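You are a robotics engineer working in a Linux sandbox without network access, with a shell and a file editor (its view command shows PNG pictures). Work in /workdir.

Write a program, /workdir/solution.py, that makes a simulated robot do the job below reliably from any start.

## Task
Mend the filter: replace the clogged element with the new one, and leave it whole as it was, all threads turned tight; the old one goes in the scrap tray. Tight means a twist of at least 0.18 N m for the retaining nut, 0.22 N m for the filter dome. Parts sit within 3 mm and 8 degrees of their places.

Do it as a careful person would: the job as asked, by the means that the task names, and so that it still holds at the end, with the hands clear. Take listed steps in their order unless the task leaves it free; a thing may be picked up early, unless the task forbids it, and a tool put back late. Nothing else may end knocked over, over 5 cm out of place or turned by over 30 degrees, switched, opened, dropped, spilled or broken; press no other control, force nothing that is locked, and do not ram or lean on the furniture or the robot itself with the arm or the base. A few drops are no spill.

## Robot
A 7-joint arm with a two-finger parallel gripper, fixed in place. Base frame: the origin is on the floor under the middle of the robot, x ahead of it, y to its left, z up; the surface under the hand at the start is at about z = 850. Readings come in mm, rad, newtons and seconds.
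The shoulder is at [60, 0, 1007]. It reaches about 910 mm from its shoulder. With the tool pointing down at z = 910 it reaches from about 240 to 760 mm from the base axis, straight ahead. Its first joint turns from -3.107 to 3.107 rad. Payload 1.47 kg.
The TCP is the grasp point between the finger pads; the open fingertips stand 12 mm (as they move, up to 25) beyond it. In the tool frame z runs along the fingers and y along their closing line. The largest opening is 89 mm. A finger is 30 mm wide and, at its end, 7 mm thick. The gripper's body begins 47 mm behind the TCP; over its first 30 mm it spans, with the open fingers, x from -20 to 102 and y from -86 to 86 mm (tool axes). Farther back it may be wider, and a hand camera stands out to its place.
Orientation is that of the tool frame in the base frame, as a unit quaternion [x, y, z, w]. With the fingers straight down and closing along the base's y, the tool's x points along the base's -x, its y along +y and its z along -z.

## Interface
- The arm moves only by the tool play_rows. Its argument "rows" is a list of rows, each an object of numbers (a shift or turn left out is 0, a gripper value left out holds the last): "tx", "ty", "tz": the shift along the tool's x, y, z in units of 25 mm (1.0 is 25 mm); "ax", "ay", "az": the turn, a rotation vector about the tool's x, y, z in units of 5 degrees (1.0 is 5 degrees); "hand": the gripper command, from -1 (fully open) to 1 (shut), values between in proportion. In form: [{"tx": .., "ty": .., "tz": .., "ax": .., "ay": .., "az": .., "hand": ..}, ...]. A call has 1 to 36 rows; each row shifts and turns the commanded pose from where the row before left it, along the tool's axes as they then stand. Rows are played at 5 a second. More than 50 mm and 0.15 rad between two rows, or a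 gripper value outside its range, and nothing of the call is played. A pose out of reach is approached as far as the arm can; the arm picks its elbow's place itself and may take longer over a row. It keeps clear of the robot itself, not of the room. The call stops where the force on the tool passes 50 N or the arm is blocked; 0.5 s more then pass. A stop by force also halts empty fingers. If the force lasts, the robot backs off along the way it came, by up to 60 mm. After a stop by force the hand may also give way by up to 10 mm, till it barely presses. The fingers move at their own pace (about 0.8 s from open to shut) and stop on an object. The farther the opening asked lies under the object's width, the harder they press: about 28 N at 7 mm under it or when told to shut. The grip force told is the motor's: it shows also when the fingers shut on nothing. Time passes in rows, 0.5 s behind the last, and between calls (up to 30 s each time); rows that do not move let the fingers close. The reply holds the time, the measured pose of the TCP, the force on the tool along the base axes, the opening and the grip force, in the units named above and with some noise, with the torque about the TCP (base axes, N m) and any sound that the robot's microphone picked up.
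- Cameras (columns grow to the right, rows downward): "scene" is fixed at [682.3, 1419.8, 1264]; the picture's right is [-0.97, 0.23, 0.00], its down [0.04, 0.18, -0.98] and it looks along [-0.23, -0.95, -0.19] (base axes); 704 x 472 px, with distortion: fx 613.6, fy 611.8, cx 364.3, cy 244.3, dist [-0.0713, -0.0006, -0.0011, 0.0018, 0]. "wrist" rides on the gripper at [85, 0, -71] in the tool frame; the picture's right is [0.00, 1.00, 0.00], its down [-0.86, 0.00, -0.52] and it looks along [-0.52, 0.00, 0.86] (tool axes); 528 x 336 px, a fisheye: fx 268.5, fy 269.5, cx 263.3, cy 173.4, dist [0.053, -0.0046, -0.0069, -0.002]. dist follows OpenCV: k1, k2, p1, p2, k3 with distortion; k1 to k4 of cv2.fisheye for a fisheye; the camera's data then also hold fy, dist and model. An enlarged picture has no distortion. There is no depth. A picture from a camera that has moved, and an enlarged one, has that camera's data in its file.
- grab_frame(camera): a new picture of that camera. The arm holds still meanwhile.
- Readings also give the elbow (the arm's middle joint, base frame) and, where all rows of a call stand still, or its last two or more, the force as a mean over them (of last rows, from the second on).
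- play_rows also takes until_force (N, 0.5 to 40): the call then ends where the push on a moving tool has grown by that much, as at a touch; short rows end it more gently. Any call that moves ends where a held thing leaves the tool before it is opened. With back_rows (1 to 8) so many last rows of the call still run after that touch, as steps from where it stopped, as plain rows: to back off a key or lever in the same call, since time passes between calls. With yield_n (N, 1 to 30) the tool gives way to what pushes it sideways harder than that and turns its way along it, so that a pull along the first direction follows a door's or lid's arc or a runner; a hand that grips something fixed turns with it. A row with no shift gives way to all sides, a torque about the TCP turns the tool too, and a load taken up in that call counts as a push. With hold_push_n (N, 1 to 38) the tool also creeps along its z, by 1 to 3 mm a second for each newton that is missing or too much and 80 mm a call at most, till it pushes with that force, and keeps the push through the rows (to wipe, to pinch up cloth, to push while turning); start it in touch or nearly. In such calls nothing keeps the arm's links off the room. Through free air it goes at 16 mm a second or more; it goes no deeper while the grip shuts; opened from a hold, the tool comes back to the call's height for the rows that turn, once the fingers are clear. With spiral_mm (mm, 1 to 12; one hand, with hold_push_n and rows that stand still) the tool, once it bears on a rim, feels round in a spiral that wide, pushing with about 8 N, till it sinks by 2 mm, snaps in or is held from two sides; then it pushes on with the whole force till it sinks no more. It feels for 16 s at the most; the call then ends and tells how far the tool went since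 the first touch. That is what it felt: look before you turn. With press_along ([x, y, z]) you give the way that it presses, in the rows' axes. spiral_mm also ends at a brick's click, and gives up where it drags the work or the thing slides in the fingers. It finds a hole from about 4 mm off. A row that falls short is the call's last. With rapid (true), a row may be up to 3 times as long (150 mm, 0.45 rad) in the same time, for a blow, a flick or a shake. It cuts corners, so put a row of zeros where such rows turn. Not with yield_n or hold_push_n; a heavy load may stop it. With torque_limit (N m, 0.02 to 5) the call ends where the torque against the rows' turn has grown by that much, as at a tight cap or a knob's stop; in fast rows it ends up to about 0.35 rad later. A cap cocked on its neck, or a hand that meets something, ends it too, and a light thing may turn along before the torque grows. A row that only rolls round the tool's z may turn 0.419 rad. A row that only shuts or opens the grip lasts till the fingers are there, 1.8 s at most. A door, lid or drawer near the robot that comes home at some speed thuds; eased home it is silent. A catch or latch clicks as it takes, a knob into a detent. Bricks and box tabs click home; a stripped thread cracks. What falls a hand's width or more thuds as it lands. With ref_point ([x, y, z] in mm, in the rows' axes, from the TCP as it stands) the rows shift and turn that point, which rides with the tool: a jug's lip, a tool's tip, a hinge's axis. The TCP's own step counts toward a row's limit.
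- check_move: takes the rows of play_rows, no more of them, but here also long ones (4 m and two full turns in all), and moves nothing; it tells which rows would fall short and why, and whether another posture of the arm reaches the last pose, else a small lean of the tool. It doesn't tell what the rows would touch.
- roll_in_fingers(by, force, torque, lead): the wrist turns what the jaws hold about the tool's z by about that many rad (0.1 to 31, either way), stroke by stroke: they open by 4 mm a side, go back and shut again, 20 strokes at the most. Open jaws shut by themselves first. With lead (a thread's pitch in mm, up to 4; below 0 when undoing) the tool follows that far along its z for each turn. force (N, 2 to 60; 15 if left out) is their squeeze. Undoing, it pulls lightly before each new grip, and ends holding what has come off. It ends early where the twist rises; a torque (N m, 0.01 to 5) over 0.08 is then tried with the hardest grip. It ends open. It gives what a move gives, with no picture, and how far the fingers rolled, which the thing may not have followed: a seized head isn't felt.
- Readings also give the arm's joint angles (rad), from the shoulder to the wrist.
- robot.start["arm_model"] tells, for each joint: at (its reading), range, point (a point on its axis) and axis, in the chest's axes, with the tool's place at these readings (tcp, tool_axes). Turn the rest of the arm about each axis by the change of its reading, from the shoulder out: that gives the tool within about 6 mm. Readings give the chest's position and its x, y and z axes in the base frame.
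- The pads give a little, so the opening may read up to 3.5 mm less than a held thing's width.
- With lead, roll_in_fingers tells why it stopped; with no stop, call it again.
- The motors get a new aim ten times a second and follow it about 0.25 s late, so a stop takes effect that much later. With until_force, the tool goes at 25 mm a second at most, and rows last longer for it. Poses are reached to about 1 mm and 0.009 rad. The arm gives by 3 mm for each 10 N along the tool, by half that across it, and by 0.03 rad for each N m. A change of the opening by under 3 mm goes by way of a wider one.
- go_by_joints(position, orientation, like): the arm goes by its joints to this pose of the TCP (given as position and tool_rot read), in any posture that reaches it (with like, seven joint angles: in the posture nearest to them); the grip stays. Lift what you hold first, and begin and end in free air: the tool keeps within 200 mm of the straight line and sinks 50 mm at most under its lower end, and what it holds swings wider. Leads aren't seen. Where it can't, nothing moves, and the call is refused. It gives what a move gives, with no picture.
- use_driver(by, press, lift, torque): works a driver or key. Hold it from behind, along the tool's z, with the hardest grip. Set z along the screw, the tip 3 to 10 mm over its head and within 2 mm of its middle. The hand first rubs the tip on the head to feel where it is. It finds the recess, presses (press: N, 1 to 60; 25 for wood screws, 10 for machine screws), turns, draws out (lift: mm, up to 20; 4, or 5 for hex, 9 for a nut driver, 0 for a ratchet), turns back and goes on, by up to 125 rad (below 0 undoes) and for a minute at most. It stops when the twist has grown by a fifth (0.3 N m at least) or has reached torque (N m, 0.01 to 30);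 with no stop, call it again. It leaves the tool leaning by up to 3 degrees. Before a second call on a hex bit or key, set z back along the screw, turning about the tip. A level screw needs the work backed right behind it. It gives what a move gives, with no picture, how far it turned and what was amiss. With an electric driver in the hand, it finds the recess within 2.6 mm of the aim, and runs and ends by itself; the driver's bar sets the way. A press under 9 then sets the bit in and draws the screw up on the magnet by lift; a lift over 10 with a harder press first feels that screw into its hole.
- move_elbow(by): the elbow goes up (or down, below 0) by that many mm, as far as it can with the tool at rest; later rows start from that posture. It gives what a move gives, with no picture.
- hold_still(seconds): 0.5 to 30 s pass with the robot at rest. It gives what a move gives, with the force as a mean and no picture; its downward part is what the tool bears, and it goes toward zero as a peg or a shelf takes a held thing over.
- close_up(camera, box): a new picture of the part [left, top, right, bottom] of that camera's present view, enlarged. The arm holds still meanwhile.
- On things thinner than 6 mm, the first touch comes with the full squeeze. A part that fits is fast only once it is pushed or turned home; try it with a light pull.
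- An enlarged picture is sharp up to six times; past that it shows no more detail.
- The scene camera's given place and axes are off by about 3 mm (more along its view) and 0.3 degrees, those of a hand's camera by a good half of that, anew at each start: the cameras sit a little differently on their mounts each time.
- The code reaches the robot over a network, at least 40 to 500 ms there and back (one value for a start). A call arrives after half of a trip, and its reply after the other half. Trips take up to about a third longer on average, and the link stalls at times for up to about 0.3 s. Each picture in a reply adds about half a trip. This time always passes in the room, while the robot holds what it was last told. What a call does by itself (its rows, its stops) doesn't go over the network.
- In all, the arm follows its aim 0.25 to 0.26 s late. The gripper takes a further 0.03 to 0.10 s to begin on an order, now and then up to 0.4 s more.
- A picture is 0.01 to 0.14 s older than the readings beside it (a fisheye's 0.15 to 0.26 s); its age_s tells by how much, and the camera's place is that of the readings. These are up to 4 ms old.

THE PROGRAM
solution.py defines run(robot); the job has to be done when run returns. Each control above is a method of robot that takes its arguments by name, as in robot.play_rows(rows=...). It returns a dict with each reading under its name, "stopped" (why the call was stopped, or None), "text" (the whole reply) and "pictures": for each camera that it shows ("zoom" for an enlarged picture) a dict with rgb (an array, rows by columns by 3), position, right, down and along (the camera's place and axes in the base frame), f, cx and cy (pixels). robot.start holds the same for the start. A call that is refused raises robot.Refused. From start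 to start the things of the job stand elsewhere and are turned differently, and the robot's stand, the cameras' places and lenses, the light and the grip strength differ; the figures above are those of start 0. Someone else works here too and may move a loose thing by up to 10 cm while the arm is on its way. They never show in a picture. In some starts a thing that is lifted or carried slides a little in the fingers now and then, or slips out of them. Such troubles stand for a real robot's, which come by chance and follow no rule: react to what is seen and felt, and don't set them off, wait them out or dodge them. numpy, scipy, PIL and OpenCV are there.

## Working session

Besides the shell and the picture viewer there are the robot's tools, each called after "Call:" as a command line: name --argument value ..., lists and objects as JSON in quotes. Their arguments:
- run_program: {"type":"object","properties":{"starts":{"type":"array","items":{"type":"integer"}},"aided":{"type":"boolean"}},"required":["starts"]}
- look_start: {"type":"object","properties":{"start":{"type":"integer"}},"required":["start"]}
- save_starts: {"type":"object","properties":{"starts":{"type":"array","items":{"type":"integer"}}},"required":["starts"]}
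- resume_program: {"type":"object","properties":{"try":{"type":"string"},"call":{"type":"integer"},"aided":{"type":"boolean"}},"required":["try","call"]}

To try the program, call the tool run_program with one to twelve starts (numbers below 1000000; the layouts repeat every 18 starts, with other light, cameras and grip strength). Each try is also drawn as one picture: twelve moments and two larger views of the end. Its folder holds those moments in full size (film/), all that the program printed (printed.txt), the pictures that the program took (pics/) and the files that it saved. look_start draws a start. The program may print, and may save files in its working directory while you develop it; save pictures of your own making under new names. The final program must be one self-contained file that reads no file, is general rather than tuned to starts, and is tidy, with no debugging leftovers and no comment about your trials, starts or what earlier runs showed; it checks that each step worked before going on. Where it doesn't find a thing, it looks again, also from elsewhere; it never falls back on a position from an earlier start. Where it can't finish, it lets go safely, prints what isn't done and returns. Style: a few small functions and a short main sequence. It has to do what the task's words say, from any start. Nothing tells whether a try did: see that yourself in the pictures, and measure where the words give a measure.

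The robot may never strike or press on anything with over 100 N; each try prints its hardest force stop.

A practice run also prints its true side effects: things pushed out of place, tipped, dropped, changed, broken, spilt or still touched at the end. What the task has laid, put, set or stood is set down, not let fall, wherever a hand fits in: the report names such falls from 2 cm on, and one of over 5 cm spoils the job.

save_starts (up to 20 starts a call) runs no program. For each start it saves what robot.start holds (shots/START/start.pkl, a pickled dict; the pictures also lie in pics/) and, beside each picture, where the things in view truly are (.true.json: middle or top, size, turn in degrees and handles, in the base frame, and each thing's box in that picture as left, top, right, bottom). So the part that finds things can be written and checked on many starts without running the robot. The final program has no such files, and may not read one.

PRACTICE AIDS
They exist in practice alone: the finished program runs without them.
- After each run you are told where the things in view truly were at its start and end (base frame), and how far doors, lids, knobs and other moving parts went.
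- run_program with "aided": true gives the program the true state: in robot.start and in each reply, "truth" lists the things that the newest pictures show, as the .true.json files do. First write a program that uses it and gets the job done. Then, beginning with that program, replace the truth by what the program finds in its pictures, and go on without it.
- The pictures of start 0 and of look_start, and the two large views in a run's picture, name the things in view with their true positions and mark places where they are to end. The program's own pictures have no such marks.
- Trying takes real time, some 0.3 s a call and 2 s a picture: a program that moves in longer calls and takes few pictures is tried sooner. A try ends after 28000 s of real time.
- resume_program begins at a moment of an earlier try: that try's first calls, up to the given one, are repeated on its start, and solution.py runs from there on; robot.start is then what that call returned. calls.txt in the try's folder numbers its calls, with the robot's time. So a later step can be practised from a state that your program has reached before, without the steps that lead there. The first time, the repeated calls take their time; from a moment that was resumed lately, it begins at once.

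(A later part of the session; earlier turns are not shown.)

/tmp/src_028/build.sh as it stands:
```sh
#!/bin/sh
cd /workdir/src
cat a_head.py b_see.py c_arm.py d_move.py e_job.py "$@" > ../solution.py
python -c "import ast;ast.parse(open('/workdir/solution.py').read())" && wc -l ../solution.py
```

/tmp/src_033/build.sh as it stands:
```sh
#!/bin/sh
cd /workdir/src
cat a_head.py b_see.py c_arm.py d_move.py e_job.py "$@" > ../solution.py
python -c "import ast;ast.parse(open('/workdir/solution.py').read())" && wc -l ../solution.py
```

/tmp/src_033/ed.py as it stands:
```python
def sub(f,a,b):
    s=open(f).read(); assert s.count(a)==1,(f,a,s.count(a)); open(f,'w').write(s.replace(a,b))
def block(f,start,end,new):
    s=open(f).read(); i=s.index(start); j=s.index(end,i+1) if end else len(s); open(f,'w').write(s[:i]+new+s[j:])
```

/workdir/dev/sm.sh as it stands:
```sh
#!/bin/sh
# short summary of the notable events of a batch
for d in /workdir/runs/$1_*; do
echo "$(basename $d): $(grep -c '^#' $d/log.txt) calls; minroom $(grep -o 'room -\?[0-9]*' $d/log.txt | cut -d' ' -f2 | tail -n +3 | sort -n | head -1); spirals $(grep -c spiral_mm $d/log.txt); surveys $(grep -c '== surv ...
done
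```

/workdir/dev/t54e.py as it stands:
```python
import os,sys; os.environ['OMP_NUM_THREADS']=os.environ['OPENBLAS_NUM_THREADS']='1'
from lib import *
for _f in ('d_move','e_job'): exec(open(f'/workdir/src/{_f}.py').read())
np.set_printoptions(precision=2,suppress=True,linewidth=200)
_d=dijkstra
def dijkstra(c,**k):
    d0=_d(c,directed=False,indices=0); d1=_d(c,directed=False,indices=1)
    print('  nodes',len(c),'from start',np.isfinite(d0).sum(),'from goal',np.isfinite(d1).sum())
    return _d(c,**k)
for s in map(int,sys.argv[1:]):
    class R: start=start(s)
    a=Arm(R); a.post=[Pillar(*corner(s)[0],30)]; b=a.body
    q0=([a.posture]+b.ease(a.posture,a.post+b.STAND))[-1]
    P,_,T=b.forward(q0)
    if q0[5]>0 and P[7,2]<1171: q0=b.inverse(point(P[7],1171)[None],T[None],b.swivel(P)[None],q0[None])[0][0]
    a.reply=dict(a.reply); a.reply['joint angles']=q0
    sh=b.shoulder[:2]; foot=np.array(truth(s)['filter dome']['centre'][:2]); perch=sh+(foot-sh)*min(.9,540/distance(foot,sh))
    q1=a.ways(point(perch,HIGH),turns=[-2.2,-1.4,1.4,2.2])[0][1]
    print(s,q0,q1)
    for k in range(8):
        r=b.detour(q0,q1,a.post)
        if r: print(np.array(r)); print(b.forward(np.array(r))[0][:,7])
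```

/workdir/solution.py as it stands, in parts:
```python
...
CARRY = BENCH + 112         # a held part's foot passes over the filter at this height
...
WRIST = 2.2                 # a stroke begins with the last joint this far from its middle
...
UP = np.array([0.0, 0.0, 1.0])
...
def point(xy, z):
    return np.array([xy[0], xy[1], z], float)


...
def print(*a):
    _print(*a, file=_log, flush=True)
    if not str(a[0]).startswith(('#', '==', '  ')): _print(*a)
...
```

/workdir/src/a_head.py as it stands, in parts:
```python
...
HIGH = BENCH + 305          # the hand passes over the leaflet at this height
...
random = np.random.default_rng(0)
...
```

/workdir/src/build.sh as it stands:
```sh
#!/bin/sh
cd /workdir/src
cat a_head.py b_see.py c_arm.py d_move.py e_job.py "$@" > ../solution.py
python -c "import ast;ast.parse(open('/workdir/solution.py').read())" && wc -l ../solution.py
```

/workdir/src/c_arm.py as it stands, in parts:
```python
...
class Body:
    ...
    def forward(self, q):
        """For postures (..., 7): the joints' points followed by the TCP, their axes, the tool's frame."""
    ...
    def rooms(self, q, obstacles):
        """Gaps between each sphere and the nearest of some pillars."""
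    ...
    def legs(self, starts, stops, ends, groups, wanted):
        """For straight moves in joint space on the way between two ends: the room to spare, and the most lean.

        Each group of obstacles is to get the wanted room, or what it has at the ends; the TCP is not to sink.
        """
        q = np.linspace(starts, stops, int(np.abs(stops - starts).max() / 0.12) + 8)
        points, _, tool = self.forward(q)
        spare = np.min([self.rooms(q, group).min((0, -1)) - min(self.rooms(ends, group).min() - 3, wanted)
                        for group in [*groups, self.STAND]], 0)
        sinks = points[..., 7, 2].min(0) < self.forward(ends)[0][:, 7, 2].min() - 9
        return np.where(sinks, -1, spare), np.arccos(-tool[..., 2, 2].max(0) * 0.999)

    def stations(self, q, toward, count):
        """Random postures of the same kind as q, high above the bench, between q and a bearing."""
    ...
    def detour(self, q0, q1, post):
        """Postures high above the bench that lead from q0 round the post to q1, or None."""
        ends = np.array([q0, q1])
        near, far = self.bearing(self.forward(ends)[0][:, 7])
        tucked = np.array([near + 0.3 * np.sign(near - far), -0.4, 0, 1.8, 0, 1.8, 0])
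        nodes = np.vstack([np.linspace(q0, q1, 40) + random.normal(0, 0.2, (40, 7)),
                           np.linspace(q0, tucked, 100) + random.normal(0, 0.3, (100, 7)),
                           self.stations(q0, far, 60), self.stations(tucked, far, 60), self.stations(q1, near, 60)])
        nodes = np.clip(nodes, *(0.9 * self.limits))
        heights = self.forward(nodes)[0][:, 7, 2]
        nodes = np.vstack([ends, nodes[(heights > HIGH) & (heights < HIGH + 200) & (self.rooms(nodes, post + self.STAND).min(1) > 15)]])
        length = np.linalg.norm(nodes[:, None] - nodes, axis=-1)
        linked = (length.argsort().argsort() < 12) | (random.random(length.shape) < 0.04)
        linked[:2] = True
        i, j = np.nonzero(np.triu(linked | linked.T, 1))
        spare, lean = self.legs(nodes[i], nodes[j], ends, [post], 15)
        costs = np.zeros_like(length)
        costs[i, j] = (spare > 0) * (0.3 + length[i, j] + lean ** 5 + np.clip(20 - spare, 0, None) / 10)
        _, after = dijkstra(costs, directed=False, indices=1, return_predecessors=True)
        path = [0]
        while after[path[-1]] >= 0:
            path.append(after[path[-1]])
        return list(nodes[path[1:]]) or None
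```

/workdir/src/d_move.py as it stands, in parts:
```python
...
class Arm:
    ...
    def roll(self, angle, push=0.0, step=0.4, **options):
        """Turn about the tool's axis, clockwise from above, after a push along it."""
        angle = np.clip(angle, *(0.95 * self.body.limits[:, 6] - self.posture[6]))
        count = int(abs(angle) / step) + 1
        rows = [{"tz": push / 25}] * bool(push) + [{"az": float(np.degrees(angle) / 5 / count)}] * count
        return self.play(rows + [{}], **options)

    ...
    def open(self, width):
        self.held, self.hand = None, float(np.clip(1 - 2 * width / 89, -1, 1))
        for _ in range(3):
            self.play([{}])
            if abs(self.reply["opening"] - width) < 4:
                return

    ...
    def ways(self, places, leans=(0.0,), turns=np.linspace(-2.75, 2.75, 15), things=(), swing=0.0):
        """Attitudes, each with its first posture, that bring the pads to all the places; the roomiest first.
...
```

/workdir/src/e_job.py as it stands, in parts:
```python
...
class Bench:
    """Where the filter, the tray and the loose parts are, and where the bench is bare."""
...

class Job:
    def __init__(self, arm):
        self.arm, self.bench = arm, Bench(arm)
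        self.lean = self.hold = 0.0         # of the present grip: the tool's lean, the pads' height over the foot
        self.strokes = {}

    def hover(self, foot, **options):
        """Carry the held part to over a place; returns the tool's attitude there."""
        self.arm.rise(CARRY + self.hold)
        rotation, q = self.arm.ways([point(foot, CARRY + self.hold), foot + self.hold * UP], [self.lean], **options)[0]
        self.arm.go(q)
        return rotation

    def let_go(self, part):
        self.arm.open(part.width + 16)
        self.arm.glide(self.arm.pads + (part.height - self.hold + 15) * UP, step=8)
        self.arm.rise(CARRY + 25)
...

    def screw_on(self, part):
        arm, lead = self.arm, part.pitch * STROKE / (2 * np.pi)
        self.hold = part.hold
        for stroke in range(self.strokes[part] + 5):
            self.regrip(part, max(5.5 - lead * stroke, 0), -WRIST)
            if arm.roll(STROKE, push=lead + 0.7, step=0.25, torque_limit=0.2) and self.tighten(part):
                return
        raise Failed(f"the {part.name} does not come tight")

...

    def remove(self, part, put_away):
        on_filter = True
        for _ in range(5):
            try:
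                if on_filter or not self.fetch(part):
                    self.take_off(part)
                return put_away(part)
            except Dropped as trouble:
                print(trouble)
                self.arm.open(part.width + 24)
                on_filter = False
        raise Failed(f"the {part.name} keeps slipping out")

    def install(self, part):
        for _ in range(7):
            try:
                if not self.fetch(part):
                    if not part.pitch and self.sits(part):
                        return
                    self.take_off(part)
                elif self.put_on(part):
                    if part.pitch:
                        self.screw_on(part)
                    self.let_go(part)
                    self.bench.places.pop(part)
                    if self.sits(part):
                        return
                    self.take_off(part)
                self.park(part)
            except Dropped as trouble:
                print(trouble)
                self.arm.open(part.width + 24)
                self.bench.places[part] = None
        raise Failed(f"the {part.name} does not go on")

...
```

```bash
cd /workdir/src; cat > /tmp/e.py <<'EOF'
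from ed import *
block('c_arm.py','        nodes = np.vstack([np.linspace(q0, q1, 40)','        length = ','''        scattered = np.vstack([np.linspace(q0, q1, 500), np.linspace(q0, tucked, 2500)]) + random.normal(0, 0.3, (3000, 7))
        nodes = np.vstack([self.stations(q0, far, 80), self.stations(tucked, far, 80), self.stations(q1, near, 80),
                           np.clip(random.permutation(scattered), *(0.95 * self.limits))])
        heights, room = self.forward(nodes)[0][:, 7, 2], self.rooms(nodes, post + self.STAND).min(1)
        nodes = np.vstack([ends, nodes[(heights > HIGH) & (heights < HIGH + 200) & (room > 15)][:240]])
''')
EOF
PYTHONPATH=. python /tmp/e.py; cd ../dev; python t54f.py | head -4; time python t54e.py 54
```

```text
  nodes 221 from start 213 from goal 213
  nodes 231 from start 72 from goal 153
  nodes 215 from start 78 from goal 133
  nodes 227 from start 85 from goal 137
54 [-0.76 -0.34  2.05  1.33 -2.63 -1.6   1.07] [-0.37  0.26  1.24  1.31 -0.25  1.74  1.58]
[[ 0.34  0.09  1.36  1.87 -1.55  0.17  0.95]
 [ 1.79  0.06 -0.12  1.39 -0.37  1.58 -0.01]
 [ 1.84 -0.32  0.    1.84 -0.32  1.14  0.2 ]
 [ 1.75 -0.65  0.05  2.04 -0.04  1.84  0.22]
 [ 1.15 -0.88  0.02  2.05  0.02  1.97 -0.73]
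 [ 0.63 -0.73 -0.07  1.9  -0.05  1.96 -0.69]
 [-0.37  0.26  1.24  1.31 -0.25  1.74  1.58]]
[[ -40.43  644.1  1189.31]
 [ 100.73  506.76 1194.18]
 [ -12.26  474.27 1224.63]
 [  11.44  237.03 1157.65]
 [ 121.99  158.06 1193.18]
 [ 247.21   92.05 1216.72]
 [ 451.5   292.5  1171.  ]]
[[-0.39  0.05  2.14  1.62 -2.26 -1.12  1.39]
 [ 1.37 -0.22  0.34  1.96 -0.91  0.88  0.19]
 [ 1.66 -0.18  0.06  1.71 -0.66  0.95 -0.31]
 [ 2.03 -0.61 -0.19  2.16 -0.07  0.88  0.11]
 [ 1.83 -0.69 -0.14  1.97 -0.09  1.85 -1.37]
 [ 1.52 -0.85 -0.07  2.04 -0.06  1.95 -1.82]
 [ 0.2  -0.61  0.08  1.75  0.05  2.   -1.68]
 [-0.37  0.26  1.24  1.31 -0.25  1.74  1.58]]
[[-202.95  383.41 1214.45]
 [  88.63  546.55 1199.16]
 [  72.08  556.43 1281.26]
 [ -37.44  425.35 1219.64]
 [  62.29  242.55 1189.12]
 [ 102.23  175.25 1191.49]
 [ 277.34   85.92 1242.4 ]
 [ 451.5   292.5  1171.  ]]
[[ 0.2  -0.05  1.4   1.66 -2.2  -0.54  0.73]
 [ 1.41  0.06  0.36  1.75 -0.15  0.61  0.45]
 [ 1.48 -0.88  0.06  2.13  0.05  1.89 -1.43]
 [ 0.69 -0.75 -0.09  1.94 -0.07  1.94 -1.85]
 [-0.37  0.26  1.24  1.31 -0.25  1.74  1.58]]
[[-126.02  554.43 1213.89]
 [ -50.3   632.6  1159.14]
 [  50.67  185.74 1168.09]
 [ 245.03   96.71 1207.87]
 [ 451.5   292.5  1171.  ]]
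[[ 0.73  0.05  1.03  1.92 -1.    0.13  0.26]
 [ 1.74 -0.41  0.04  1.88 -0.03  1.24  0.26]
 [ 1.8  -0.65 -0.13  2.01  0.19  1.7   0.51]
 [ 1.81 -0.81 -0.14  1.96 -0.11  1.98 -1.6 ]
 [ 0.55 -0.75 -0.    1.85 -0.    2.04 -1.68]
 [-0.37  0.26  1.24  1.31 -0.25  1.74  1.58]]
[[ -94.28  634.63 1177.5 ]
 [ -28.71  426.88 1212.92]
 [  -9.4   271.75 1184.8 ]
 [  83.03  190.   1207.34]
 [ 216.36   95.14 1234.85]
 [ 451.5   292.5  1171.  ]]
[[ 0.38  0.23  1.59  1.95 -1.39  0.12  0.76]
 [ 0.6   0.21  1.5   1.67 -0.88  0.8   1.37]
 [ 1.3  -0.06  0.45  1.57 -0.33  1.61 -0.22]
 [ 1.6  -0.24  0.13  1.81 -0.44  1.24  0.24]
 [ 2.04 -0.51 -0.19  1.94  0.21  1.37  0.11]
 [ 1.82 -0.66 -0.02  2.04 -0.25  1.83  0.1 ]
 [ 2.14 -0.7  -0.24  2.05  0.12  2.44  0.03]
 [ 0.24 -0.7   0.08  1.84  0.06  2.   -0.45]
 [-0.37  0.26  1.24  1.31 -0.25  1.74  1.58]]
[[-192.    586.54 1168.62]
 [-132.49  607.14 1205.64]
 [  59.69  459.6  1168.72]
 [  67.79  482.22 1195.06]
 [ -81.97  359.59 1212.38]
 [  69.05  249.27 1167.67]
 [  28.36   76.62 1175.12]
 [ 248.21   87.59 1230.53]
 [ 451.5   292.5  1171.  ]]
real	1m11.549s
user	0m29.758s
sys	0m41.544s
```

```bash
cd /workdir/dev; time python tall.py 8 11 34 39 40 49 51 54 56 65 70 74 88; cd ../src; ./build.sh dbg.py
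```

```text
8 q5=1.7 ['2:l0.2 r10 26s', '2:l0.3 r10 10s', '2:l0.0 r10 16s']
11 q5=1.9 ['2:l0.1 r17 25s', '2:l0.1 r17 10s', '2:l0.3 r17 15s']
34 q5=1.8 ['2:l0.1 r6 11s', '2:l0.2 r7 16s', '2:l0.4 r7 9s']
39 q5=1.9 ['2:l0.2 r7 11s', '2:l0.4 r7 16s', '2:l0.3 r7 12s']
40 q5=1.8 ['4:l0.3 r2 7s', '4:l0.4 r3 13s', '4:l0.7 r5 11s']
49 q5=2.2 ['2:l0.3 r29 10s', '2:l0.4 r29 11s', '2:l0.2 r29 10s']
51 q5=1.8 ['4:l0.5 r13 8s', '4:l0.1 r11 10s', '3:l0.1 r8 21s']
54 q5=-1.6 ['8:l1.4 r2 8s', '7:l1.4 r0 11s', 'None']
56 q5=1.8 ['2:l0.2 r10 13s', '2:l0.4 r10 9s', '2:l0.1 r10 9s']
65 q5=1.7 ['2:l0.2 r8 11s', '2:l0.1 r8 9s', '2:l0.1 r8 10s']
70 q5=1.7 ['2:l0.2 r12 8s', '2:l0.0 r12 9s', '2:l0.0 r12 7s']
74 q5=2.2 ['2:l0.1 r5 7s', '3:l0.3 r8 8s', '2:l0.6 r8 6s']
88 q5=1.7 ['3:l0.5 r2 9s', '4:l0.3 r9 18s', '4:l0.6 r9 15s']
1012 ../solution.py
real	4m13.004s
user	2m55.031s
sys	4m35.647s
```

Call:
run_program --starts '[54,88]' --aided true

```text
start 54: the program ran to its end; ended at 694 s after 300 calls; force stops 0; side effects: none; picture: runs/035_start54/film.png
truly, at the start (base frame, mm): new element middle [459.0, 417.0, 870.0], turned 35.0 degrees; retaining nut middle [495.0, 325.0, 943.0], turned -135.0 degrees; filter dome middle [495.0, 325.0, 922.0], turned -135.0 degrees; clogged element middle [495.0, 325.0, 916.0], turned -135.0 degrees; scrap tray middle [414.0, 216.0, 864.0], turned -135.0 degrees
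truly, at the end (base frame, mm): new element middle [495.0, 326.0, 916.0], turned 26.0 degrees; retaining nut middle [495.0, 325.0, 943.0], turned 37.0 degrees; filter dome middle [495.0, 325.0, 922.0], turned 109.0 degrees; clogged element middle [415.0, 219.0, 874.0], turned -95.0 degrees; vac scrap top [414.0, 216.0, 854.0], turned -135.0 degrees; leaflet middle [622.0, 150.0, 983.0], turned -143.0 degrees; scrap tray middle [414.0, 216.0, 864.0], turned -135.0 degrees
The filter is mended.

start 88: the program ran to its end; ended at 658 s after 323 calls; force stops 0; side effects: none; picture: runs/035_start88/film.png
truly, at the start (base frame, mm): new element middle [446.0, 615.0, 870.0], turned -124.0 degrees; retaining nut middle [460.0, 431.0, 943.0], turned -135.0 degrees; filter dome middle [460.0, 431.0, 922.0], turned -135.0 degrees; clogged element middle [460.0, 431.0, 916.0], turned -135.0 degrees; vac scrap top [331.0, 487.0, 854.0], turned 79.0 degrees
truly, at the end (base frame, mm): new element middle [460.0, 431.0, 916.0], turned -135.0 degrees; retaining nut middle [460.0, 431.0, 943.0], turned 37.0 degrees; filter dome middle [460.0, 431.0, 922.0], turned 126.0 degrees; clogged element middle [330.0, 489.0, 874.0], turned -121.0 degrees; vac scrap top [331.0, 487.0, 854.0], turned 79.0 degrees; leaflet middle [652.0, 329.0, 983.0], turned -148.0 degrees; scrap tray middle [331.0, 487.0, 864.0], turned 79.0 degrees
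The filter is mended.
```

```bash
cd /workdir; dev/sm.sh 035; head -40 runs/035_start54/log.txt | cut -c1-220; cd src; cat > /tmp/e.py <<'EOF'
from ed import *
block('c_arm.py','        i, j = np.nonzero(np.triu','        _, after =','''        pairs, costs = np.argwhere(np.triu(linked | linked.T, 1)), np.zeros_like(length)
        for batch in np.array_split(pairs[length[tuple(pairs.T)].argsort()], 40):
            i, j = batch.T
            spare, lean = self.legs(nodes[i], nodes[j], ends, [post], 15)
            costs[i, j] = (spare > 0) * (0.3 + length[i, j] + lean ** 5 + np.clip(20 - spare, 0, None) / 10)
''')
sub('c_arm.py','int(np.abs(stops - starts).max() / 0.12) + 8','int(np.abs(stops - starts).max() / 0.09) + 8')
EOF
PYTHONPATH=. python /tmp/e.py; cd ../dev; time python tall.py 8 40 51 54 74 88
```

```text
035_start54: 300 calls; minroom 14; spirals 0; surveys 1; detours 2;   1/1
035_start88: 323 calls; minroom 24; spirals 1; surveys 1; detours 1;   1/1
      TRUTH new element [459.0, 417.0, 870.0] tilt 0
      TRUTH retaining nut [495.0, 325.0, 943.0] tilt 0
      TRUTH filter dome [495.0, 325.0, 922.0] tilt 0
      TRUTH clogged element [495.0, 325.0, 916.0] tilt 0
      TRUTH scrap tray [414.0, 216.0, 864.0] tilt 0
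#1 play1  t1.8 [91.8, 380.5, 1115.1] y180 l[0 0] F[-0.03, -0.14, 0.04] T-0.02 o0.0 g22.7 j7 1.07 sw 0.58 room 445 
  -> find_post [[ 136.8  320.5   30.  3000.     0. ]]
#2 go_b0  t7.0 [63.5, 396.4, 1108.6] y-176 l[-25  35] F[-0.7, 0.5, -0.1] T0.01 o0.0 g22.5 j7 1.11 sw 0.51 room 12 
#3 go_b0  t8.2 [48.6, 399.6, 1110.7] y-173 l[-71  54] F[1.2, 0.3, -0.6] T0.0 o0.0 g22.0 j7 1.09 sw 0.50 room 14 
#4 go_b0  t9.3 [33.8, 400.7, 1114.1] y-171 l[-113   65] F[-0.8, 0.1, -0.2] T-0.01 o0.0 g22.6 j7 1.07 sw 0.48 room 16 
#5 go_b0  t10.4 [20.2, 400.2, 1119.9] y-168 l[-146   78] F[0.0, -0.5, -0.8] T-0.02 o0.0 g22.7 j7 1.06 sw 0.47 room 21 
#6 go_b0  t11.5 [4.0, 397.3, 1129.0] y-166 l[-189   87] F[-0.3, -0.5, -0.5] T-0.03 o0.0 g22.4 j7 1.05 sw 0.45 room 25 
#7 go_b0  t12.8 [1.8, 395.3, 1135.4] y-165 l[-205   98] F[0.5, 0.2, -0.1] T-0.01 o0.0 g22.4 j7 1.01 sw 0.49 room 22 
#8 go_b0  t13.9 [-15.5, 391.8, 1145.6] y-161 l[-245  104] F[-0.2, -0.1, 0.9] T0.02 o0.0 g22.1 j7 0.99 sw 0.48 room 27 
== detour
  -> detour 7
#9 go_b0  t28.9 [-177.8, 550.0, 1308.8] y-154 l[-472  860] F[-0.6, 0.0, -0.2] T-0.03 o0.0 g22.6 j7 0.58 sw 0.31 room 65 
#10 go_b0  t31.1 [-70.7, 610.9, 1196.8] y153 l[182 868] F[-0.2, -0.1, -0.4] T-0.02 o0.0 g22.5 j7 0.14 sw 0.06 room 94 
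#11 go_b0  t33.0 [-18.5, 472.9, 1226.7] y102 l[124 534] F[-1.1, 0.3, 0.6] T0.03 o0.0 g22.0 j7 0.18 sw 0.02 room 52 
#12 go_b0  t34.6 [-13.6, 325.2, 1170.4] y72 l[-147  178] F[-0.1, -0.4, -0.4] T0.0 o0.0 g23.0 j7 0.38 sw 0.12 room 47 
#13 go_b0  t36.5 [81.2, 217.6, 1233.5] y113 l[-6 -1] F[-0.5, -0.4, 0.0] T0.02 o0.0 g23.3 j7 -0.41 sw -0.18 room 33 
#14 go_b0  t38.7 [164.5, 169.4, 1170.3] y141 l[-4  1] F[-0.3, 0.0, 0.6] T0.01 o0.0 g22.6 j7 -1.38 sw -0.11 room 46 
#15 go_b0  t40.6 [247.5, 91.8, 1217.2] y71 l[0 0] F[0.1, 0.0, 0.4] T0.02 o0.0 g22.7 j7 -0.69 sw -0.17 room 145 
#16 go_b0  t42.9 [348.3, 222.7, 1175.6] y12 l[  69 -318] F[1.1, 0.1, 0.4] T0.02 o0.0 g22.9 j7 0.45 sw 0.24 room 60 
      TRUTH leaflet [622.0, 150.0, 983.0] tilt 0
#17 go_b0  t45.2 [441.9, 284.1, 1171.4] y-44 l[ 3 -3] F[0.0, -1.3, -0.3] T0.01 o0.0 g22.9 j7 1.55 sw -0.29 room 166 
#18 close_up
  -> fit_rings retaining nut foot [484. 316. 936.] d [9.6 9.3] fit 0.70
  -> find_filter [493.6 325.3]
#19 play1  t47.8 [441.7, 284.2, 1171.3] y-43 l[ 3 -3] F[0.08, 0.04, -0.07] T0.01 o88.8 g0.1 j7 1.55 sw -0.29 room 166 
#20 go_b0  t52.8 [493.6, 325.2, 1076.9] y157 l[0 2] F[-0.7, -0.3, -0.5] T0.01 o88.8 g0.0 j7 -1.91 sw -0.36 room 186 
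#21 close_up
  -> fit_rings retaining nut foot [493.6 325.3 936. ] d [0.6 0.2] fit 0.65
#22 go_b0  t56.9 [494.1, 325.7, 1076.8] y37 l[-2 -1] F[-0.4, -0.1, 0.0] T0.0 o88.8 g0.1 j7 0.17 sw -0.31 room 179 
#23 close_up
  -> fit_rings retaining nut foot [494.2 325.5 936. ] d [0.6 0. ] fit 0.69
#24 go_b0  t59.6 [494.3, 325.6, 1076.6] y-23 l[-20 -29] F[0.2, 0.1, 0.0] T0.0 o88.8 g0.0 j7 1.13 sw -0.15 room 156 
#25 go_b0  t61.8 [494.5, 325.5, 1076.5] y-84 l[-1 -1] F[0.1, 0.0, -0.3] T0.02 o88.8 g0.0 j7 2.10 sw -0.01 room 135 
#26 close_up
  -> fit_rings retaining nut foot [494.2 325.5 936. ] d [0.  0.8] fit 0.72
8 q5=1.7 ['2:l0.2 r10 2s', '2:l0.3 r10 1s', '2:l0.1 r10 2s']
40 q5=1.8 ['4:l0.5 r3 2s', '3:l0.7 r1 2s', '4:l0.2 r2 2s']
51 q5=1.8 ['4:l0.3 r13 2s', '4:l0.6 r13 2s', '4:l0.4 r13 1s']
54 q5=-1.6 ['None', '8:l1.4 r3 2s', '8:l1.5 r3 2s']
74 q5=2.2 ['3:l0.3 r8 2s', '2:l0.3 r8 2s', '3:l0.5 r8 2s']
88 q5=1.7 ['3:l0.5 r10 2s', '3:l0.4 r6 2s', '4:l0.3 r8 2s']
real	0m18.090s
user	0m30.120s
sys	0m2.040s
```

```bash
cd /workdir; (cd src; ./build.sh dbg.py); for d in 032_start11 032_start12; do echo $d; n=$(grep -n 'put_on retaining nut False' runs/$d/log.txt | head -1 | cut -d: -f1); sed -n "$((n-30)),$((n+1))p" runs/$d/log.txt | cut -c1-230; done
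```

```text
1013 ../solution.py
032_start11
#194 play3 {'hold_push_n': 8, 'spiral_mm': 4, 'press_along': [0.001869530747782307, 0.0007098218347194855, 0.9999980005018742]} t379.9 [388.8, 289.5, 929.8] y42 l[11  6] F[-1.07, -2.22, 4.31] T0.0 o31.7 g27.8 j7 -0.01 sw 0.00 room
      TRUTH new element [389.0, 289.0, 916.0] tilt 0
  -> put_on new element True
#195 play1  t381.2 [388.8, 289.5, 929.8] y42 l[11  6] F[-0.03, 0.04, 0.01] T0.03 o48.6 g0.1 j7 -0.01 sw 0.00 room 163 
#196 play6  t383.0 [388.5, 288.8, 967.9] y42 l[11  6] F[-0.6, -0.8, -0.5] T0.0 o48.6 g0.0 j7 -0.01 sw 0.00 room 163 
#197 play4  t384.5 [387.3, 289.0, 1003.1] y42 l[12  9] F[-0.7, 0.0, 0.7] T-0.04 o48.6 g0.0 j7 -0.01 sw 0.00 room 162 
== sits new element
#198 go_b0  t385.5 [388.6, 290.5, 1012.9] y42 l[-2 -1] F[0.8, -0.5, 0.0] T0.0 o48.6 g0.1 j7 -0.01 sw 0.00 room 162 
#199 close_up
  -> fit_rings new element foot [388.57 290.62 896.  ] d [ 0.2 -1. ] fit 0.75
  -> sits new element True
== fetch retaining nut
#200 play1  t386.9 [388.6, 290.6, 1012.8] y42 l[-2 -1] F[-0.16, -0.19, 0.02] T0.01 o54.6 g0.1 j7 -0.01 sw 0.00 room 162 
#201 go_b0  t391.5 [502.7, 328.4, 991.9] y37 l[ 1 -2] F[0.0, -0.9, -0.1] T0.0 o54.6 g0.0 j7 0.00 sw 0.00 room 168 
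== pick retaining nut
#202 close_up
  -> fit_rings retaining nut foot [503.57 328.12 850.  ] d [0.  1.4] fit 0.91
  colour [ 4.23  0.43 -0.33] [[ True]]
#203 play26 {'until_force': 4} t398.5 [506.4, 330.5, 893.8] y36 l[ 1 -2] F[-0.8, 0.1, 0.8] T0.05 o54.6 g0.1 j7 0.01 sw 0.00 room 167 
#204 play2  t399.6 [502.5, 329.1, 894.5] y36 l[ 1 -2] F[0.4, -0.5, -0.1] T0.01 o54.6 g0.0 j7 0.00 sw 0.00 room 167 
#205 play2  t400.6 [503.2, 330.2, 894.4] y36 l[ 1 -2] F[0.4, -0.4, 0.2] T-0.03 o54.6 g0.0 j7 0.00 sw 0.00 room 167 
#206 close_up
  -> fit_rings retaining nut foot [503.57 329.52 850.  ] d [ 0.  -0.4] fit 0.73
  colour [ 3.65  0.43 -0.33] [[ True]]
#207 play6 {'until_force': 4} t402.8 [504.4, 327.0, 876.5] y36 l[-5  3] F[0.5, 0.3, 0.3] T0.01 o54.6 g0.0 j7 -0.01 sw 0.00 room 169 
#208 play2  t403.9 [503.1, 329.2, 875.9] y37 l[6 6] F[-0.1, -0.2, -0.3] T0.03 o54.6 g0.0 j7 0.00 sw -0.00 room 168 
#209 play1  t405.6 [503.1, 329.2, 876.0] y37 l[6 6] F[-0.02, -0.3, 0.13] T0.01 o31.0 g27.6 j7 -0.00 sw -0.00 room 168 
  -> pick retaining nut True
  -> fetch retaining nut True
== put_on retaining nut
  -> put_on retaining nut False
== park retaining nut
032_start12
#173 play30 {'until_force': 4} t365.9 [530.6, 291.0, 968.1] y32 l[-1  2] F[-0.7, -0.1, 0.6] T0.04 o31.6 g27.4 j7 0.01 sw -0.01 room 98 stopped in row 10: the force on the tool changed by as much as was asked; the commanded pose no
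      TRUTH new element [531.0, 291.0, 954.0] tilt 0
#174 play22 {'until_force': 4} t367.4 [530.6, 291.1, 968.1] y32 l[-1  2] F[-0.8, -1.3, 0.2] T-0.01 o31.6 g27.5 j7 0.01 sw -0.01 room 98 stopped in row 3: the force on the tool changed by as much as was asked; the commanded pose no
#175 play3 {'hold_push_n': 8, 'spiral_mm': 4, 'press_along': [-0.0005443108014676381, 0.0019250992316612787, 0.9999979988573475]} t372.6 [530.4, 290.2, 930.3] y32 l[-3 -3] F[-1.07, -0.77, 3.1] T-0.02 o31.6 g28.2 j7 0.01 sw -0.01 r
      TRUTH new element [531.0, 290.0, 916.0] tilt 0
  -> put_on new element True
#176 play1  t373.9 [530.4, 290.2, 930.2] y32 l[-3 -3] F[0.03, 0.22, 0.22] T0.04 o47.4 g0.1 j7 0.01 sw -0.01 room 99 
#177 play6  t375.9 [530.6, 291.1, 967.2] y32 l[-3 -3] F[-0.5, -0.2, -0.6] T0.0 o47.4 g0.0 j7 0.01 sw -0.01 room 98 
#178 play4  t377.4 [530.6, 290.5, 1003.2] y32 l[-3 -3] F[0.1, -0.1, -0.4] T-0.01 o47.4 g0.1 j7 0.01 sw -0.01 room 98 
== sits new element
#179 go_b0  t378.5 [530.2, 290.0, 1013.1] y32 l[-3 -3] F[0.1, 0.2, -0.7] T-0.02 o47.4 g0.1 j7 0.01 sw -0.01 room 98 
#180 close_up
  -> fit_rings new element foot [529.92 289.89 896.  ] d [0. 0.] fit 0.70
  -> sits new element True
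== fetch retaining nut
#181 play1  t380.1 [530.1, 290.1, 1013.0] y32 l[-3 -3] F[0.07, -0.15, 0.03] T0.01 o53.6 g0.1 j7 0.01 sw -0.01 room 98 
#182 go_b0  t386.2 [459.6, 427.8, 991.8] y47 l[4 0] F[-0.5, 1.0, 0.1] T0.0 o53.6 g0.1 j7 0.20 sw -0.35 room 84 
== pick retaining nut
#183 close_up
  -> fit_rings retaining nut foot [459.92 427.39 850.  ] d [-0.4  0.2] fit 0.92
  colour [ 4.32  0.59 -0.46] [[ True]]
#184 play26 {'until_force': 4} t392.6 [459.6, 426.9, 893.9] y47 l[-4 -2] F[0.7, -0.1, -0.2] T-0.01 o53.6 g0.2 j7 0.24 sw -0.35 room 98 
#185 close_up
  -> fit_rings retaining nut foot [459.52 427.59 850.  ] d [0.4 0. ] fit 0.75
  colour [ 4.05  0.8  -0.67] [[ True]]
#186 play6 {'until_force': 4} t395.0 [459.8, 427.7, 874.7] y47 l[-4 -2] F[-1.1, -0.5, -0.5] T-0.02 o53.6 g0.1 j7 0.25 sw -0.36 room 100 
#187 play1  t396.4 [459.8, 427.8, 874.9] y47 l[-4 -2] F[0.32, -0.09, 0.17] T0.0 o30.6 g27.2 j7 0.25 sw -0.35 room 100 
  -> pick retaining nut True
  -> fetch retaining nut True
== put_on retaining nut
  -> put_on retaining nut False
== park retaining nut
```

```bash
cd /workdir; d=033_start89; n=$(grep -n 'tighten retaining nut False' runs/$d/log.txt | head -1 | cut -d: -f1); sed -n "$((n-26)),$((n+22))p" runs/$d/log.txt | cut -c1-200
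```

```text
#231 play1  t473.5 [529.8, 290.3, 961.8] y164 l[0 2] F[0.04, 0.13, 0.06] T0.0 o31.0 g28.0 j7 -1.92 sw -0.61 room 211 
#232 play20 {'torque_limit': 0.2} t478.2 [530.4, 289.6, 961.2] y-88 l[0 0] F[-1.1, -2.6, 4.2] T-0.06 o31.0 g27.5 j7 2.20 sw -0.15 room 143 
#233 play1  t480.1 [530.3, 289.6, 961.1] y-88 l[3 0] F[0.04, 0.0, 0.12] T-0.03 o41.3 g0.1 j7 2.20 sw -0.15 room 143 
#234 play12  t483.2 [530.1, 290.3, 959.8] y164 l[0 2] F[-0.8, 0.0, -0.9] T-0.02 o41.3 g0.1 j7 -1.96 sw -0.53 room 203 
#235 play1  t484.6 [529.8, 290.2, 959.9] y164 l[0 2] F[-0.15, -0.06, 0.22] T-0.03 o30.9 g27.7 j7 -1.96 sw -0.53 room 203 
#236 play20 {'torque_limit': 0.2} t486.9 [530.1, 290.5, 960.3] y109 l[2 3] F[-1.9, -0.5, 0.7] T-0.14 o30.9 g28.1 j7 -1.09 sw -0.39 room 184 stopped in row 6: the torque grew by the amount asked; the c
      TRUTH retaining nut [530.0, 290.0, 943.0] tilt 0
== tighten retaining nut
#237 play2  t488.0 [530.0, 290.5, 960.3] y107 l[4 5] F[0.3, 0.1, 0.2] T0.12 o30.9 g28.3 j7 -1.07 sw -0.39 room 184 
#238 play2  t489.1 [530.1, 290.5, 960.3] y105 l[5 4] F[1.2, 0.1, -1.8] T0.1 o30.9 g27.9 j7 -1.03 sw -0.39 room 183 
#239 play2  t490.2 [530.1, 290.5, 960.3] y104 l[5 3] F[0.2, -0.7, -0.5] T0.12 o30.9 g28.0 j7 -1.00 sw -0.38 room 182 
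#240 play2  t491.3 [530.1, 290.5, 960.3] y101 l[5 3] F[-0.6, -0.2, -0.1] T0.17 o30.9 g28.0 j7 -0.97 sw -0.38 room 181 
#241 play2  t492.4 [530.1, 290.6, 960.3] y100 l[4 5] F[-0.2, -0.8, -0.7] T0.15 o30.9 g27.6 j7 -0.94 sw -0.37 room 181 
#242 play2  t493.5 [530.1, 290.6, 960.3] y97 l[4 5] F[-1.5, -0.2, 0.1] T0.13 o30.9 g27.9 j7 -0.90 sw -0.37 room 180 
#243 play2  t494.6 [530.1, 290.6, 960.3] y96 l[3 3] F[0.3, -1.6, 0.5] T0.18 o30.9 g27.7 j7 -0.87 sw -0.36 room 179 
#244 play2  t495.7 [530.2, 290.6, 960.3] y93 l[6 3] F[0.6, 1.3, -0.2] T0.14 o30.9 g28.5 j7 -0.84 sw -0.36 room 179 
#245 play2  t496.8 [530.2, 290.6, 960.3] y92 l[6 3] F[0.7, 0.2, 0.4] T0.1 o30.9 g27.8 j7 -0.81 sw -0.35 room 178 
#246 play2  t497.9 [530.2, 290.6, 960.3] y90 l[6 3] F[-0.1, 0.0, -0.6] T0.22 o30.9 g27.8 j7 -0.78 sw -0.35 room 177 
#247 play2  t499.0 [530.3, 290.6, 960.3] y88 l[0 3] F[-2.2, -1.0, 1.3] T0.14 o30.9 g28.0 j7 -0.74 sw -0.35 room 177 
#248 play2  t500.1 [530.3, 290.6, 960.4] y85 l[1 1] F[-1.1, 0.4, -0.2] T0.09 o30.9 g27.7 j7 -0.71 sw -0.34 room 176 
#249 play2  t501.2 [530.3, 290.6, 960.4] y83 l[1 1] F[-0.6, 0.0, -0.2] T0.21 o30.9 g28.2 j7 -0.68 sw -0.34 room 175 
#250 play2  t502.3 [530.3, 290.6, 960.3] y82 l[2 1] F[0.8, -0.3, -0.5] T0.21 o30.9 g27.4 j7 -0.65 sw -0.34 room 175 
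#251 play2  t503.4 [530.3, 290.7, 960.3] y79 l[2 1] F[0.2, 0.7, 0.9] T0.24 o30.9 g27.8 j7 -0.61 sw -0.33 room 175 
#252 play2  t504.5 [530.4, 290.9, 960.3] y77 l[2 1] F[-0.6, -0.5, 0.3] T0.25 o30.9 g28.1 j7 -0.58 sw -0.33 room 174 
#253 play2  t505.6 [530.4, 291.0, 960.3] y76 l[2 1] F[-1.2, -0.9, 1.1] T0.27 o30.9 g28.4 j7 -0.55 sw -0.33 room 174 
#254 play2  t506.7 [530.5, 291.0, 960.3] y73 l[2 1] F[0.2, 0.7, 0.4] T0.27 o30.3 g27.7 j7 -0.52 sw -0.32 room 173 
  -> tighten retaining nut False
#255 play1  t507.8 [530.5, 291.0, 960.3] y73 l[4 1] F[-0.08, -0.15, -0.24] T-0.01 o41.7 g0.0 j7 -0.50 sw -0.32 room 173 
#256 play6  t509.7 [530.3, 290.6, 960.6] y170 l[1 6] F[0.1, -0.5, -0.6] T-0.01 o41.7 g0.0 j7 -2.07 sw -0.54 room 205 
#257 play1  t511.0 [530.1, 290.2, 960.3] y170 l[-2  4] F[-0.48, -1.96, 0.32] T0.03 o30.7 g27.9 j7 -2.07 sw -0.54 room 205 
#258 play20 {'torque_limit': 0.2} t512.1 [531.3, 289.8, 960.5] y169 l[4 2] F[3.1, -0.4, -0.5] T-0.21 o30.7 g27.8 j7 -2.05 sw -0.53 room 203 stopped in row 3: the torque grew by the amount asked; the c
== tighten retaining nut
#259 play2  t513.2 [531.2, 289.8, 960.6] y167 l[0 0] F[1.3, -2.8, 1.2] T0.21 o30.7 g28.1 j7 -2.03 sw -0.53 room 203 
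#260 play2  t514.4 [530.8, 289.9, 960.5] y166 l[ 2 -2] F[0.4, -3.5, 1.8] T0.29 o30.4 g27.2 j7 -2.00 sw -0.52 room 202 
#261 play2  t515.5 [530.8, 290.0, 960.5] y164 l[ 1 -4] F[0.0, -4.1, 0.9] T0.41 o30.4 g28.1 j7 -1.97 sw -0.52 room 200 
  -> tighten retaining nut True
  -> screw_on retaining nut None
#262 play1  t516.5 [530.3, 290.2, 960.5] y163 l[1 4] F[0.0, -0.68, 0.1] T-0.01 o45.7 g0.1 j7 -1.97 sw -0.51 room 201 
#263 play4  t518.0 [530.3, 290.0, 980.6] y163 l[3 4] F[0.4, -0.9, 0.5] T-0.02 o45.7 g0.1 j7 -1.98 sw -0.51 room 198 
#264 play3  t519.4 [529.5, 290.5, 1002.7] y163 l[3 4] F[-0.8, 0.9, 0.7] T0.03 o45.7 g0.0 j7 -1.99 sw -0.50 room 195 
== sits retaining nut
#265 go_b0  t520.6 [529.5, 290.9, 1013.6] y167 l[-4  0] F[-0.4, -0.6, 0.1] T0.0 o45.7 g0.0 j7 -2.15 sw -0.34 room 170 
#266 close_up
  -> fit_rings retaining nut foot [529.88 290.62 936.  ] d [0.6 0.2] fit 0.84
  -> sits retaining nut True
== fetch filter dome
#267 play1  t522.2 [529.9, 290.6, 1013.1] y167 l[-4  0] F[-0.11, -0.24, 0.05] T-0.01 o77.6 g0.0 j7 -2.15 sw -0.34 room 171 
#268 go_b0  t524.1 [519.9, 403.0, 1021.2] y176 l[-2  0] F[0.0, 0.0, 0.3] T0.04 o77.6 g0.1 j7 -2.19 sw -0.35 room 124 
== pick filter dome
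```

```bash
cd /workdir; grep -c 'put_on .* False' runs/03[2-5]*/log.txt | grep -v ':0'; d=032_start11; grep -n -E '^==|-> (put_on|pick|park|fetch|sits)' runs/$d/log.txt | sed -n '30,80p' | cut -c1-100 | tr '\n' ';'; ls runs/032_start11; grep -n 'lean' runs/032_start11/solution.py 2>/dev/null | head -20
```

```text
runs/032_start11/log.txt:2
runs/032_start12/log.txt:1
runs/032_start3/log.txt:2
301:== set_down retaining nut;310:  -> park retaining nut None;311:== fetch retaining nut;314:== pick retaining nut;326:  -> pick retaining nut True;327:  -> fetch retaining nut True;328:== put_on retaining nut;329:  -> put_on retaining nut False;330:== park retaining nut;331:== free_spot;339:== set_down retaining nut;349:  -> park retaining nut None;350:== fetch retaining nut;353:== pick retaining nut;367:  -> pick retaining nut True;368:  -> fetch retaining nut True;369:== put_on retaining nut;387:  -> put_on retaining nut True;388:== screw_on retaining nut;430:== tighten retaining nut;451:== sits retaining nut;455:  -> sits retaining nut True;456:== fetch filter dome;459:== pick filter dome;472:  -> pick filter dome True;473:  -> fetch filter dome True;474:== put_on filter dome;489:  -> put_on filter dome True;490:== screw_on filter dome;512:== tighten filter dome;523:== sits filter dome;527:  -> sits filter dome True;calls.txt
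film
film.png
log.txt
pics
printed.txt
solution.py
70:def attitude(yaw, lean=0.0):
71:    """Fingers down, the camera's side toward yaw, the fingertips swung toward that side by lean."""
72:    return Rotation.from_euler("ZXY", np.stack(np.broadcast_arrays(yaw, np.pi, lean), -1))
289:        """For straight moves in joint space: the least room, the lowest TCP, the most lean."""
331:        room, lowest, lean = self.legs(nodes[i], nodes[j], post + self.BEHIND)
333:        costs[i, j] = ((room > needed) & (lowest > floor)) * (0.3 + length[i, j] + lean ** 5 + np.clip(35 - room, 0, None) / 10)
486:    def ways(self, places, leans=(0.0,), turns=np.linspace(-2.75, 2.75, 15), things=(), swing=0.0):
493:        for lean in leans:
494:            rotations = attitude(self.body.bearing(places[0]) + turn, lean)
501:                     - 80 * abs(lean) - 15 * np.abs(swivel) - 3 * np.abs(q[0] - self.posture).sum(1))
651:        self.lean = self.hold = 0.0         # of the present grip: the tool's lean, the pads' height over the foot
657:        rotation, q = self.arm.ways([point(foot, CARRY + self.hold), foot + self.hold * UP], [self.lean], **options)[0]
735:        self.lean = float(np.arcsin(rotation.apply([1, 0, 0])[2]))
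736:        self.hold = max(part.hold, 10 + 15 * abs(np.sin(self.lean)))
749:        self.lean, self.hold = 0.0, part.hold
794:        if part.pitch and self.lean:
```

```bash
cd /workdir; ls runs | wc -l; grep -l 'The filter is mended' runs/*/printed.txt | wc -l; grep -H -E 'slipped|missed' runs/*/printed.txt | cut -c1-120; for f in $(grep -l 'left the tool' runs/*/log.txt); do n=$(grep -n 'left the tool' $f | head -1 | cut -d: -f1); echo $f; sed -n "$((n-3)),$((n+2))p" $f | cut -c1-170; done | tail -60
```

```text
91
15
runs/019_start9/printed.txt:the retaining nut slipped out
runs/019_start9/printed.txt:the fingers missed the filter dome
runs/019_start9/printed.txt:the fingers missed the filter dome
runs/019_start9/printed.txt:the fingers missed the filter dome
runs/019_start9/printed.txt:the fingers missed the filter dome
runs/019_start9/printed.txt:the fingers missed the filter dome
runs/019_start9/printed.txt:the fingers missed the filter dome
runs/019_start9/printed.txt:the fingers missed the filter dome
runs/020_start2/printed.txt:the retaining nut slipped out
runs/020_start2/printed.txt:the fingers missed the new element
runs/020_start7/printed.txt:the fingers missed the new element
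runs/028_start1/printed.txt:the retaining nut slipped out
runs/028_start15/printed.txt:the fingers missed the retaining nut
runs/028_start15/printed.txt:the fingers missed the retaining nut
runs/028_start15/printed.txt:the fingers missed the retaining nut
runs/028_start15/printed.txt:the fingers missed the retaining nut
runs/028_start15/printed.txt:the fingers missed the retaining nut
runs/028_start15/printed.txt:the fingers missed the retaining nut
runs/028_start15/printed.txt:the fingers missed the retaining nut
runs/019_start9/log.txt
      TRUTH retaining nut [326.0, 258.0, 968.0] tilt 0
#130 grab_frame
== set_down retaining nut
#131 play21 {'until_force': 4} t268.8 [326.5, 257.5, 912.1] y179 l[4 2] F[-0.1, 0.1, 0.1] T0.0 o0.0 g20.4 j7 -2.36 sw 0.00 room 140 stopped in row 17: the held thing left
      TRUTH retaining nut [334.0, 264.0, 857.0] tilt 0
the retaining nut slipped out
runs/020_start2/log.txt
== park retaining nut
== free_spot
  -> free_spot [507.79 430.09]
#133 go_b0  t277.8 [507.5, 429.2, 986.6] y89 l[ 1 -4] F[0.1, -0.4, -1.1] T0.02 o0.0 g16.6 j7 -0.61 sw -0.34 room 92 heard: thud; stopped: the held thing left the tool; th
      TRUTH retaining nut [531.0, 407.0, 857.0] tilt 0
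the retaining nut slipped out
runs/028_start1/log.txt
== free_spot
  -> free_spot [492.78 445.19]
#354 play3  t796.5 [494.5, 325.2, 987.7] y164 l[-6 -1] F[-0.5, 0.3, -0.2] T0.0 o30.7 g27.7 j7 -2.21 sw -0.02 room 137 
#355 go_b0  t799.1 [492.8, 444.8, 987.8] y158 l[2 2] F[0.2, -0.3, 0.7] T0.02 o0.0 g20.1 j7 -1.95 sw -0.03 room 96 heard: thud; stopped: the held thing left the tool; the 
      TRUTH retaining nut [512.0, 432.0, 857.0] tilt 0
the retaining nut slipped out
```

```bash
cd /workdir/src; ./build.sh; awk 'length>120{print FILENAME":"FNR": "$0}' a_head.py b_see.py c_arm.py d_move.py e_job.py; python -m pyflakes ../solution.py 2>&1 | head; python - <<'EOF'
import ast,re
s=open('/workdir/solution.py').read()
t=ast.parse(s)
names=[n.name for n in ast.walk(t) if isinstance(n,(ast.FunctionDef,ast.ClassDef))]+[x.id for n in t.body if isinstance(n,ast.Assign) for x in n.targets]
print([n for n in names if len(re.findall(r'\b%s\b'%n,s))<2])
print(sorted([(n.end_lineno-n.lineno+1,n.name) for n in ast.walk(t) if isinstance(n,ast.FunctionDef)])[-10:], len(names))
EOF
```

```text
925 ../solution.py
b_see.py:70:             outlines += ((front @ n) * (front @ m) < 0) * np.roll(edge, -np.round(22 * (n + m) / step).astype(int), (0, 1))
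c_arm.py:101:         out = np.stack([np.cos(bearing), np.sin(bearing), 0 * bearing], -1) * random.triangular(160, 180, 480, (count, 1))
c_arm.py:122:         scattered = np.vstack([np.linspace(q0, q1, 500), np.linspace(q0, tucked, 2500)]) + random.normal(0, 0.3, (3000, 7))
d_move.py:41:             picture = self.robot.close_up(camera="wrist", box=[u - half, v - half, u + half, v + half])["pictures"]["zoom"]
e_job.py:206:             for rotation, q in arm.ways([point(foot, CARRY + part.hold + 3), foot + part.hold * UP], (0, 0.25, 0.4, 0.6),
e_job.py:285:         rotation = self.hover(point(self.bench.axis, part.seat), **({"turns": [WRIST], "swing": 0.5} if part.pitch else {}))
python3.13: No module named pyflakes
['run']
[(18, 'fetch'), (18, 'find_post'), (19, 'find_filter'), (19, 'post_score'), (21, 'install'), (21, 'survey'), (23, 'detour'), (24, 'calibrate'), (26, 'ways'), (29, 'put_on')] 104
```

```bash
cd /workdir/src; cat > /tmp/e.py <<'EOF'
from ed import *
sub('b_see.py','''            outlines += ((front @ n) * (front @ m) < 0) * np.roll(edge, -np.round(22 * (n + m) / step).astype(int), (0, 1))
''','''            is_outline = (front @ n) * (front @ m) < 0
            outlines += is_outline * np.roll(edge, -np.round(22 * (n + m) / step).astype(int), (0, 1))
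''')
sub('c_arm.py','''        out = np.stack([np.cos(bearing), np.sin(bearing), 0 * bearing], -1) * random.triangular(160, 180, 480, (count, 1))
''','''        out = np.stack([np.cos(bearing), np.sin(bearing), 0 * bearing], -1)
        out *= random.triangular(160, 180, 480, (count, 1))
''')
sub('c_arm.py','''        scattered = np.vstack([np.linspace(q0, q1, 500), np.linspace(q0, tucked, 2500)]) + random.normal(0, 0.3, (3000, 7))
''','''        scattered = random.normal(np.vstack([np.linspace(q0, q1, 500), np.linspace(q0, tucked, 2500)]), 0.3)
''')
sub('d_move.py','''            picture = self.robot.close_up(camera="wrist", box=[u - half, v - half, u + half, v + half])["pictures"]["zoom"]
''','''            box = [u - half, v - half, u + half, v + half]
            picture = self.robot.close_up(camera="wrist", box=box)["pictures"]["zoom"]
''')
sub('e_job.py','''            for rotation, q in arm.ways([point(foot, CARRY + part.hold + 3), foot + part.hold * UP], (0, 0.25, 0.4, 0.6),
                                        things=bench.things(part))[:2]:
''','''            places = [point(foot, CARRY + part.hold + 3), foot + part.hold * UP]
            for rotation, q in arm.ways(places, leans=(0, 0.25, 0.4, 0.6), things=bench.things(part))[:2]:
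''')
sub('e_job.py','''        rotation = self.hover(point(self.bench.axis, part.seat), **({"turns": [WRIST], "swing": 0.5} if part.pitch else {}))
''','''        room_to_turn = {"turns": [WRIST], "swing": 0.5} if part.pitch else {}
        rotation = self.hover(point(self.bench.axis, part.seat), **room_to_turn)
''')
sub('e_job.py','''class Job:
    def __init__(self, arm):
        self.arm, self.bench = arm, Bench(arm)
        self.lean = self.hold = 0.0         # of the present grip: the tool's lean, the pads' height over the foot
        self.strokes = {}
''','''class Job:
    """Taking parts off the filter and putting them on."""

    def __init__(self, arm):
        self.arm, self.bench = arm, Bench(arm)
        self.lean = self.hold = 0.0         # of the present grip: the tool's lean, the pads' height over the foot
        self.offset = np.zeros(3)           # from the pads to the held part's foot, in the tool frame
        self.strokes = {}                   # how many strokes each part took to come off
''')
sub('e_job.py','''    def screw_on(self, part):
''','''    def screw_on(self, part):
        """Turn the part on stroke by stroke till it is tight."""
''')
sub('e_job.py','''    def remove(self, part, put_away):
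''','''    def remove(self, part, put_away):
        """Take the part off and put it away; where it slips out, find it again."""
''')
sub('e_job.py','''    def install(self, part):
''','''    def install(self, part):
        """Fetch the part, fit it and check its seat; where that fails, stand it on the bench and grip it anew."""
''')
EOF
PYTHONPATH=. python /tmp/e.py; ./build.sh; awk 'length>120' ../solution.py
```

```text
935 ../solution.py
```

Call:
run_program --starts '[200,201]'

```text
start 200: the program ran to its end; ended at 683 s after 336 calls; force stops 0; side effects: none; picture: runs/036_start200/film.png
truly, at the start (base frame, mm): new element middle [629.0, 427.0, 870.0], turned 125.0 degrees; retaining nut middle [566.0, 325.0, 943.0], turned -135.0 degrees; filter dome middle [566.0, 325.0, 922.0], turned -135.0 degrees; clogged element middle [566.0, 325.0, 916.0], turned -135.0 degrees; vac scrap top [484.0, 216.0, 854.0], turned -135.0 degrees; scrap tray middle [484.0, 216.0, 864.0], turned -135.0 degrees
truly, at the end (base frame, mm): new element middle [565.0, 325.0, 916.0], turned -152.0 degrees; retaining nut middle [566.0, 325.0, 943.0], turned -46.0 degrees; filter dome middle [566.0, 325.0, 922.0], turned 82.0 degrees; clogged element middle [486.0, 217.0, 874.0], turned -139.0 degrees; vac scrap top [484.0, 216.0, 854.0], turned -135.0 degrees; scrap tray middle [484.0, 216.0, 864.0], turned -135.0 degrees; leaflet middle [723.0, 155.0, 983.0], turned -119.0 degrees
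The filter is mended.

start 201: the program ran to its end; ended at 572 s after 317 calls; force stops 0; side effects: none; picture: runs/036_start201/film.png
truly, at the start (base frame, mm): new element middle [602.0, 435.0, 870.0], turned 121.0 degrees; retaining nut middle [601.0, 290.0, 943.0], turned -135.0 degrees; filter dome middle [601.0, 290.0, 922.0], turned -135.0 degrees; clogged element middle [601.0, 290.0, 916.0], turned -135.0 degrees; vac scrap top [477.0, 380.0, 854.0], turned 122.0 degrees; leaflet middle [741.0, 140.0, 983.0], turned -131.0 degrees
truly, at the end (base frame, mm): new element middle [601.0, 291.0, 916.0], turned 156.0 degrees; retaining nut middle [601.0, 290.0, 943.0], turned -67.0 degrees; filter dome middle [601.0, 290.0, 922.0], turned 87.0 degrees; clogged element middle [477.0, 380.0, 874.0], turned -99.0 degrees; vac scrap top [477.0, 380.0, 854.0], turned 122.0 degrees; leaflet middle [741.0, 140.0, 983.0], turned -131.0 degrees; scrap tray middle [477.0, 380.0, 864.0], turned 122.0 degrees
The filter is mended.
```

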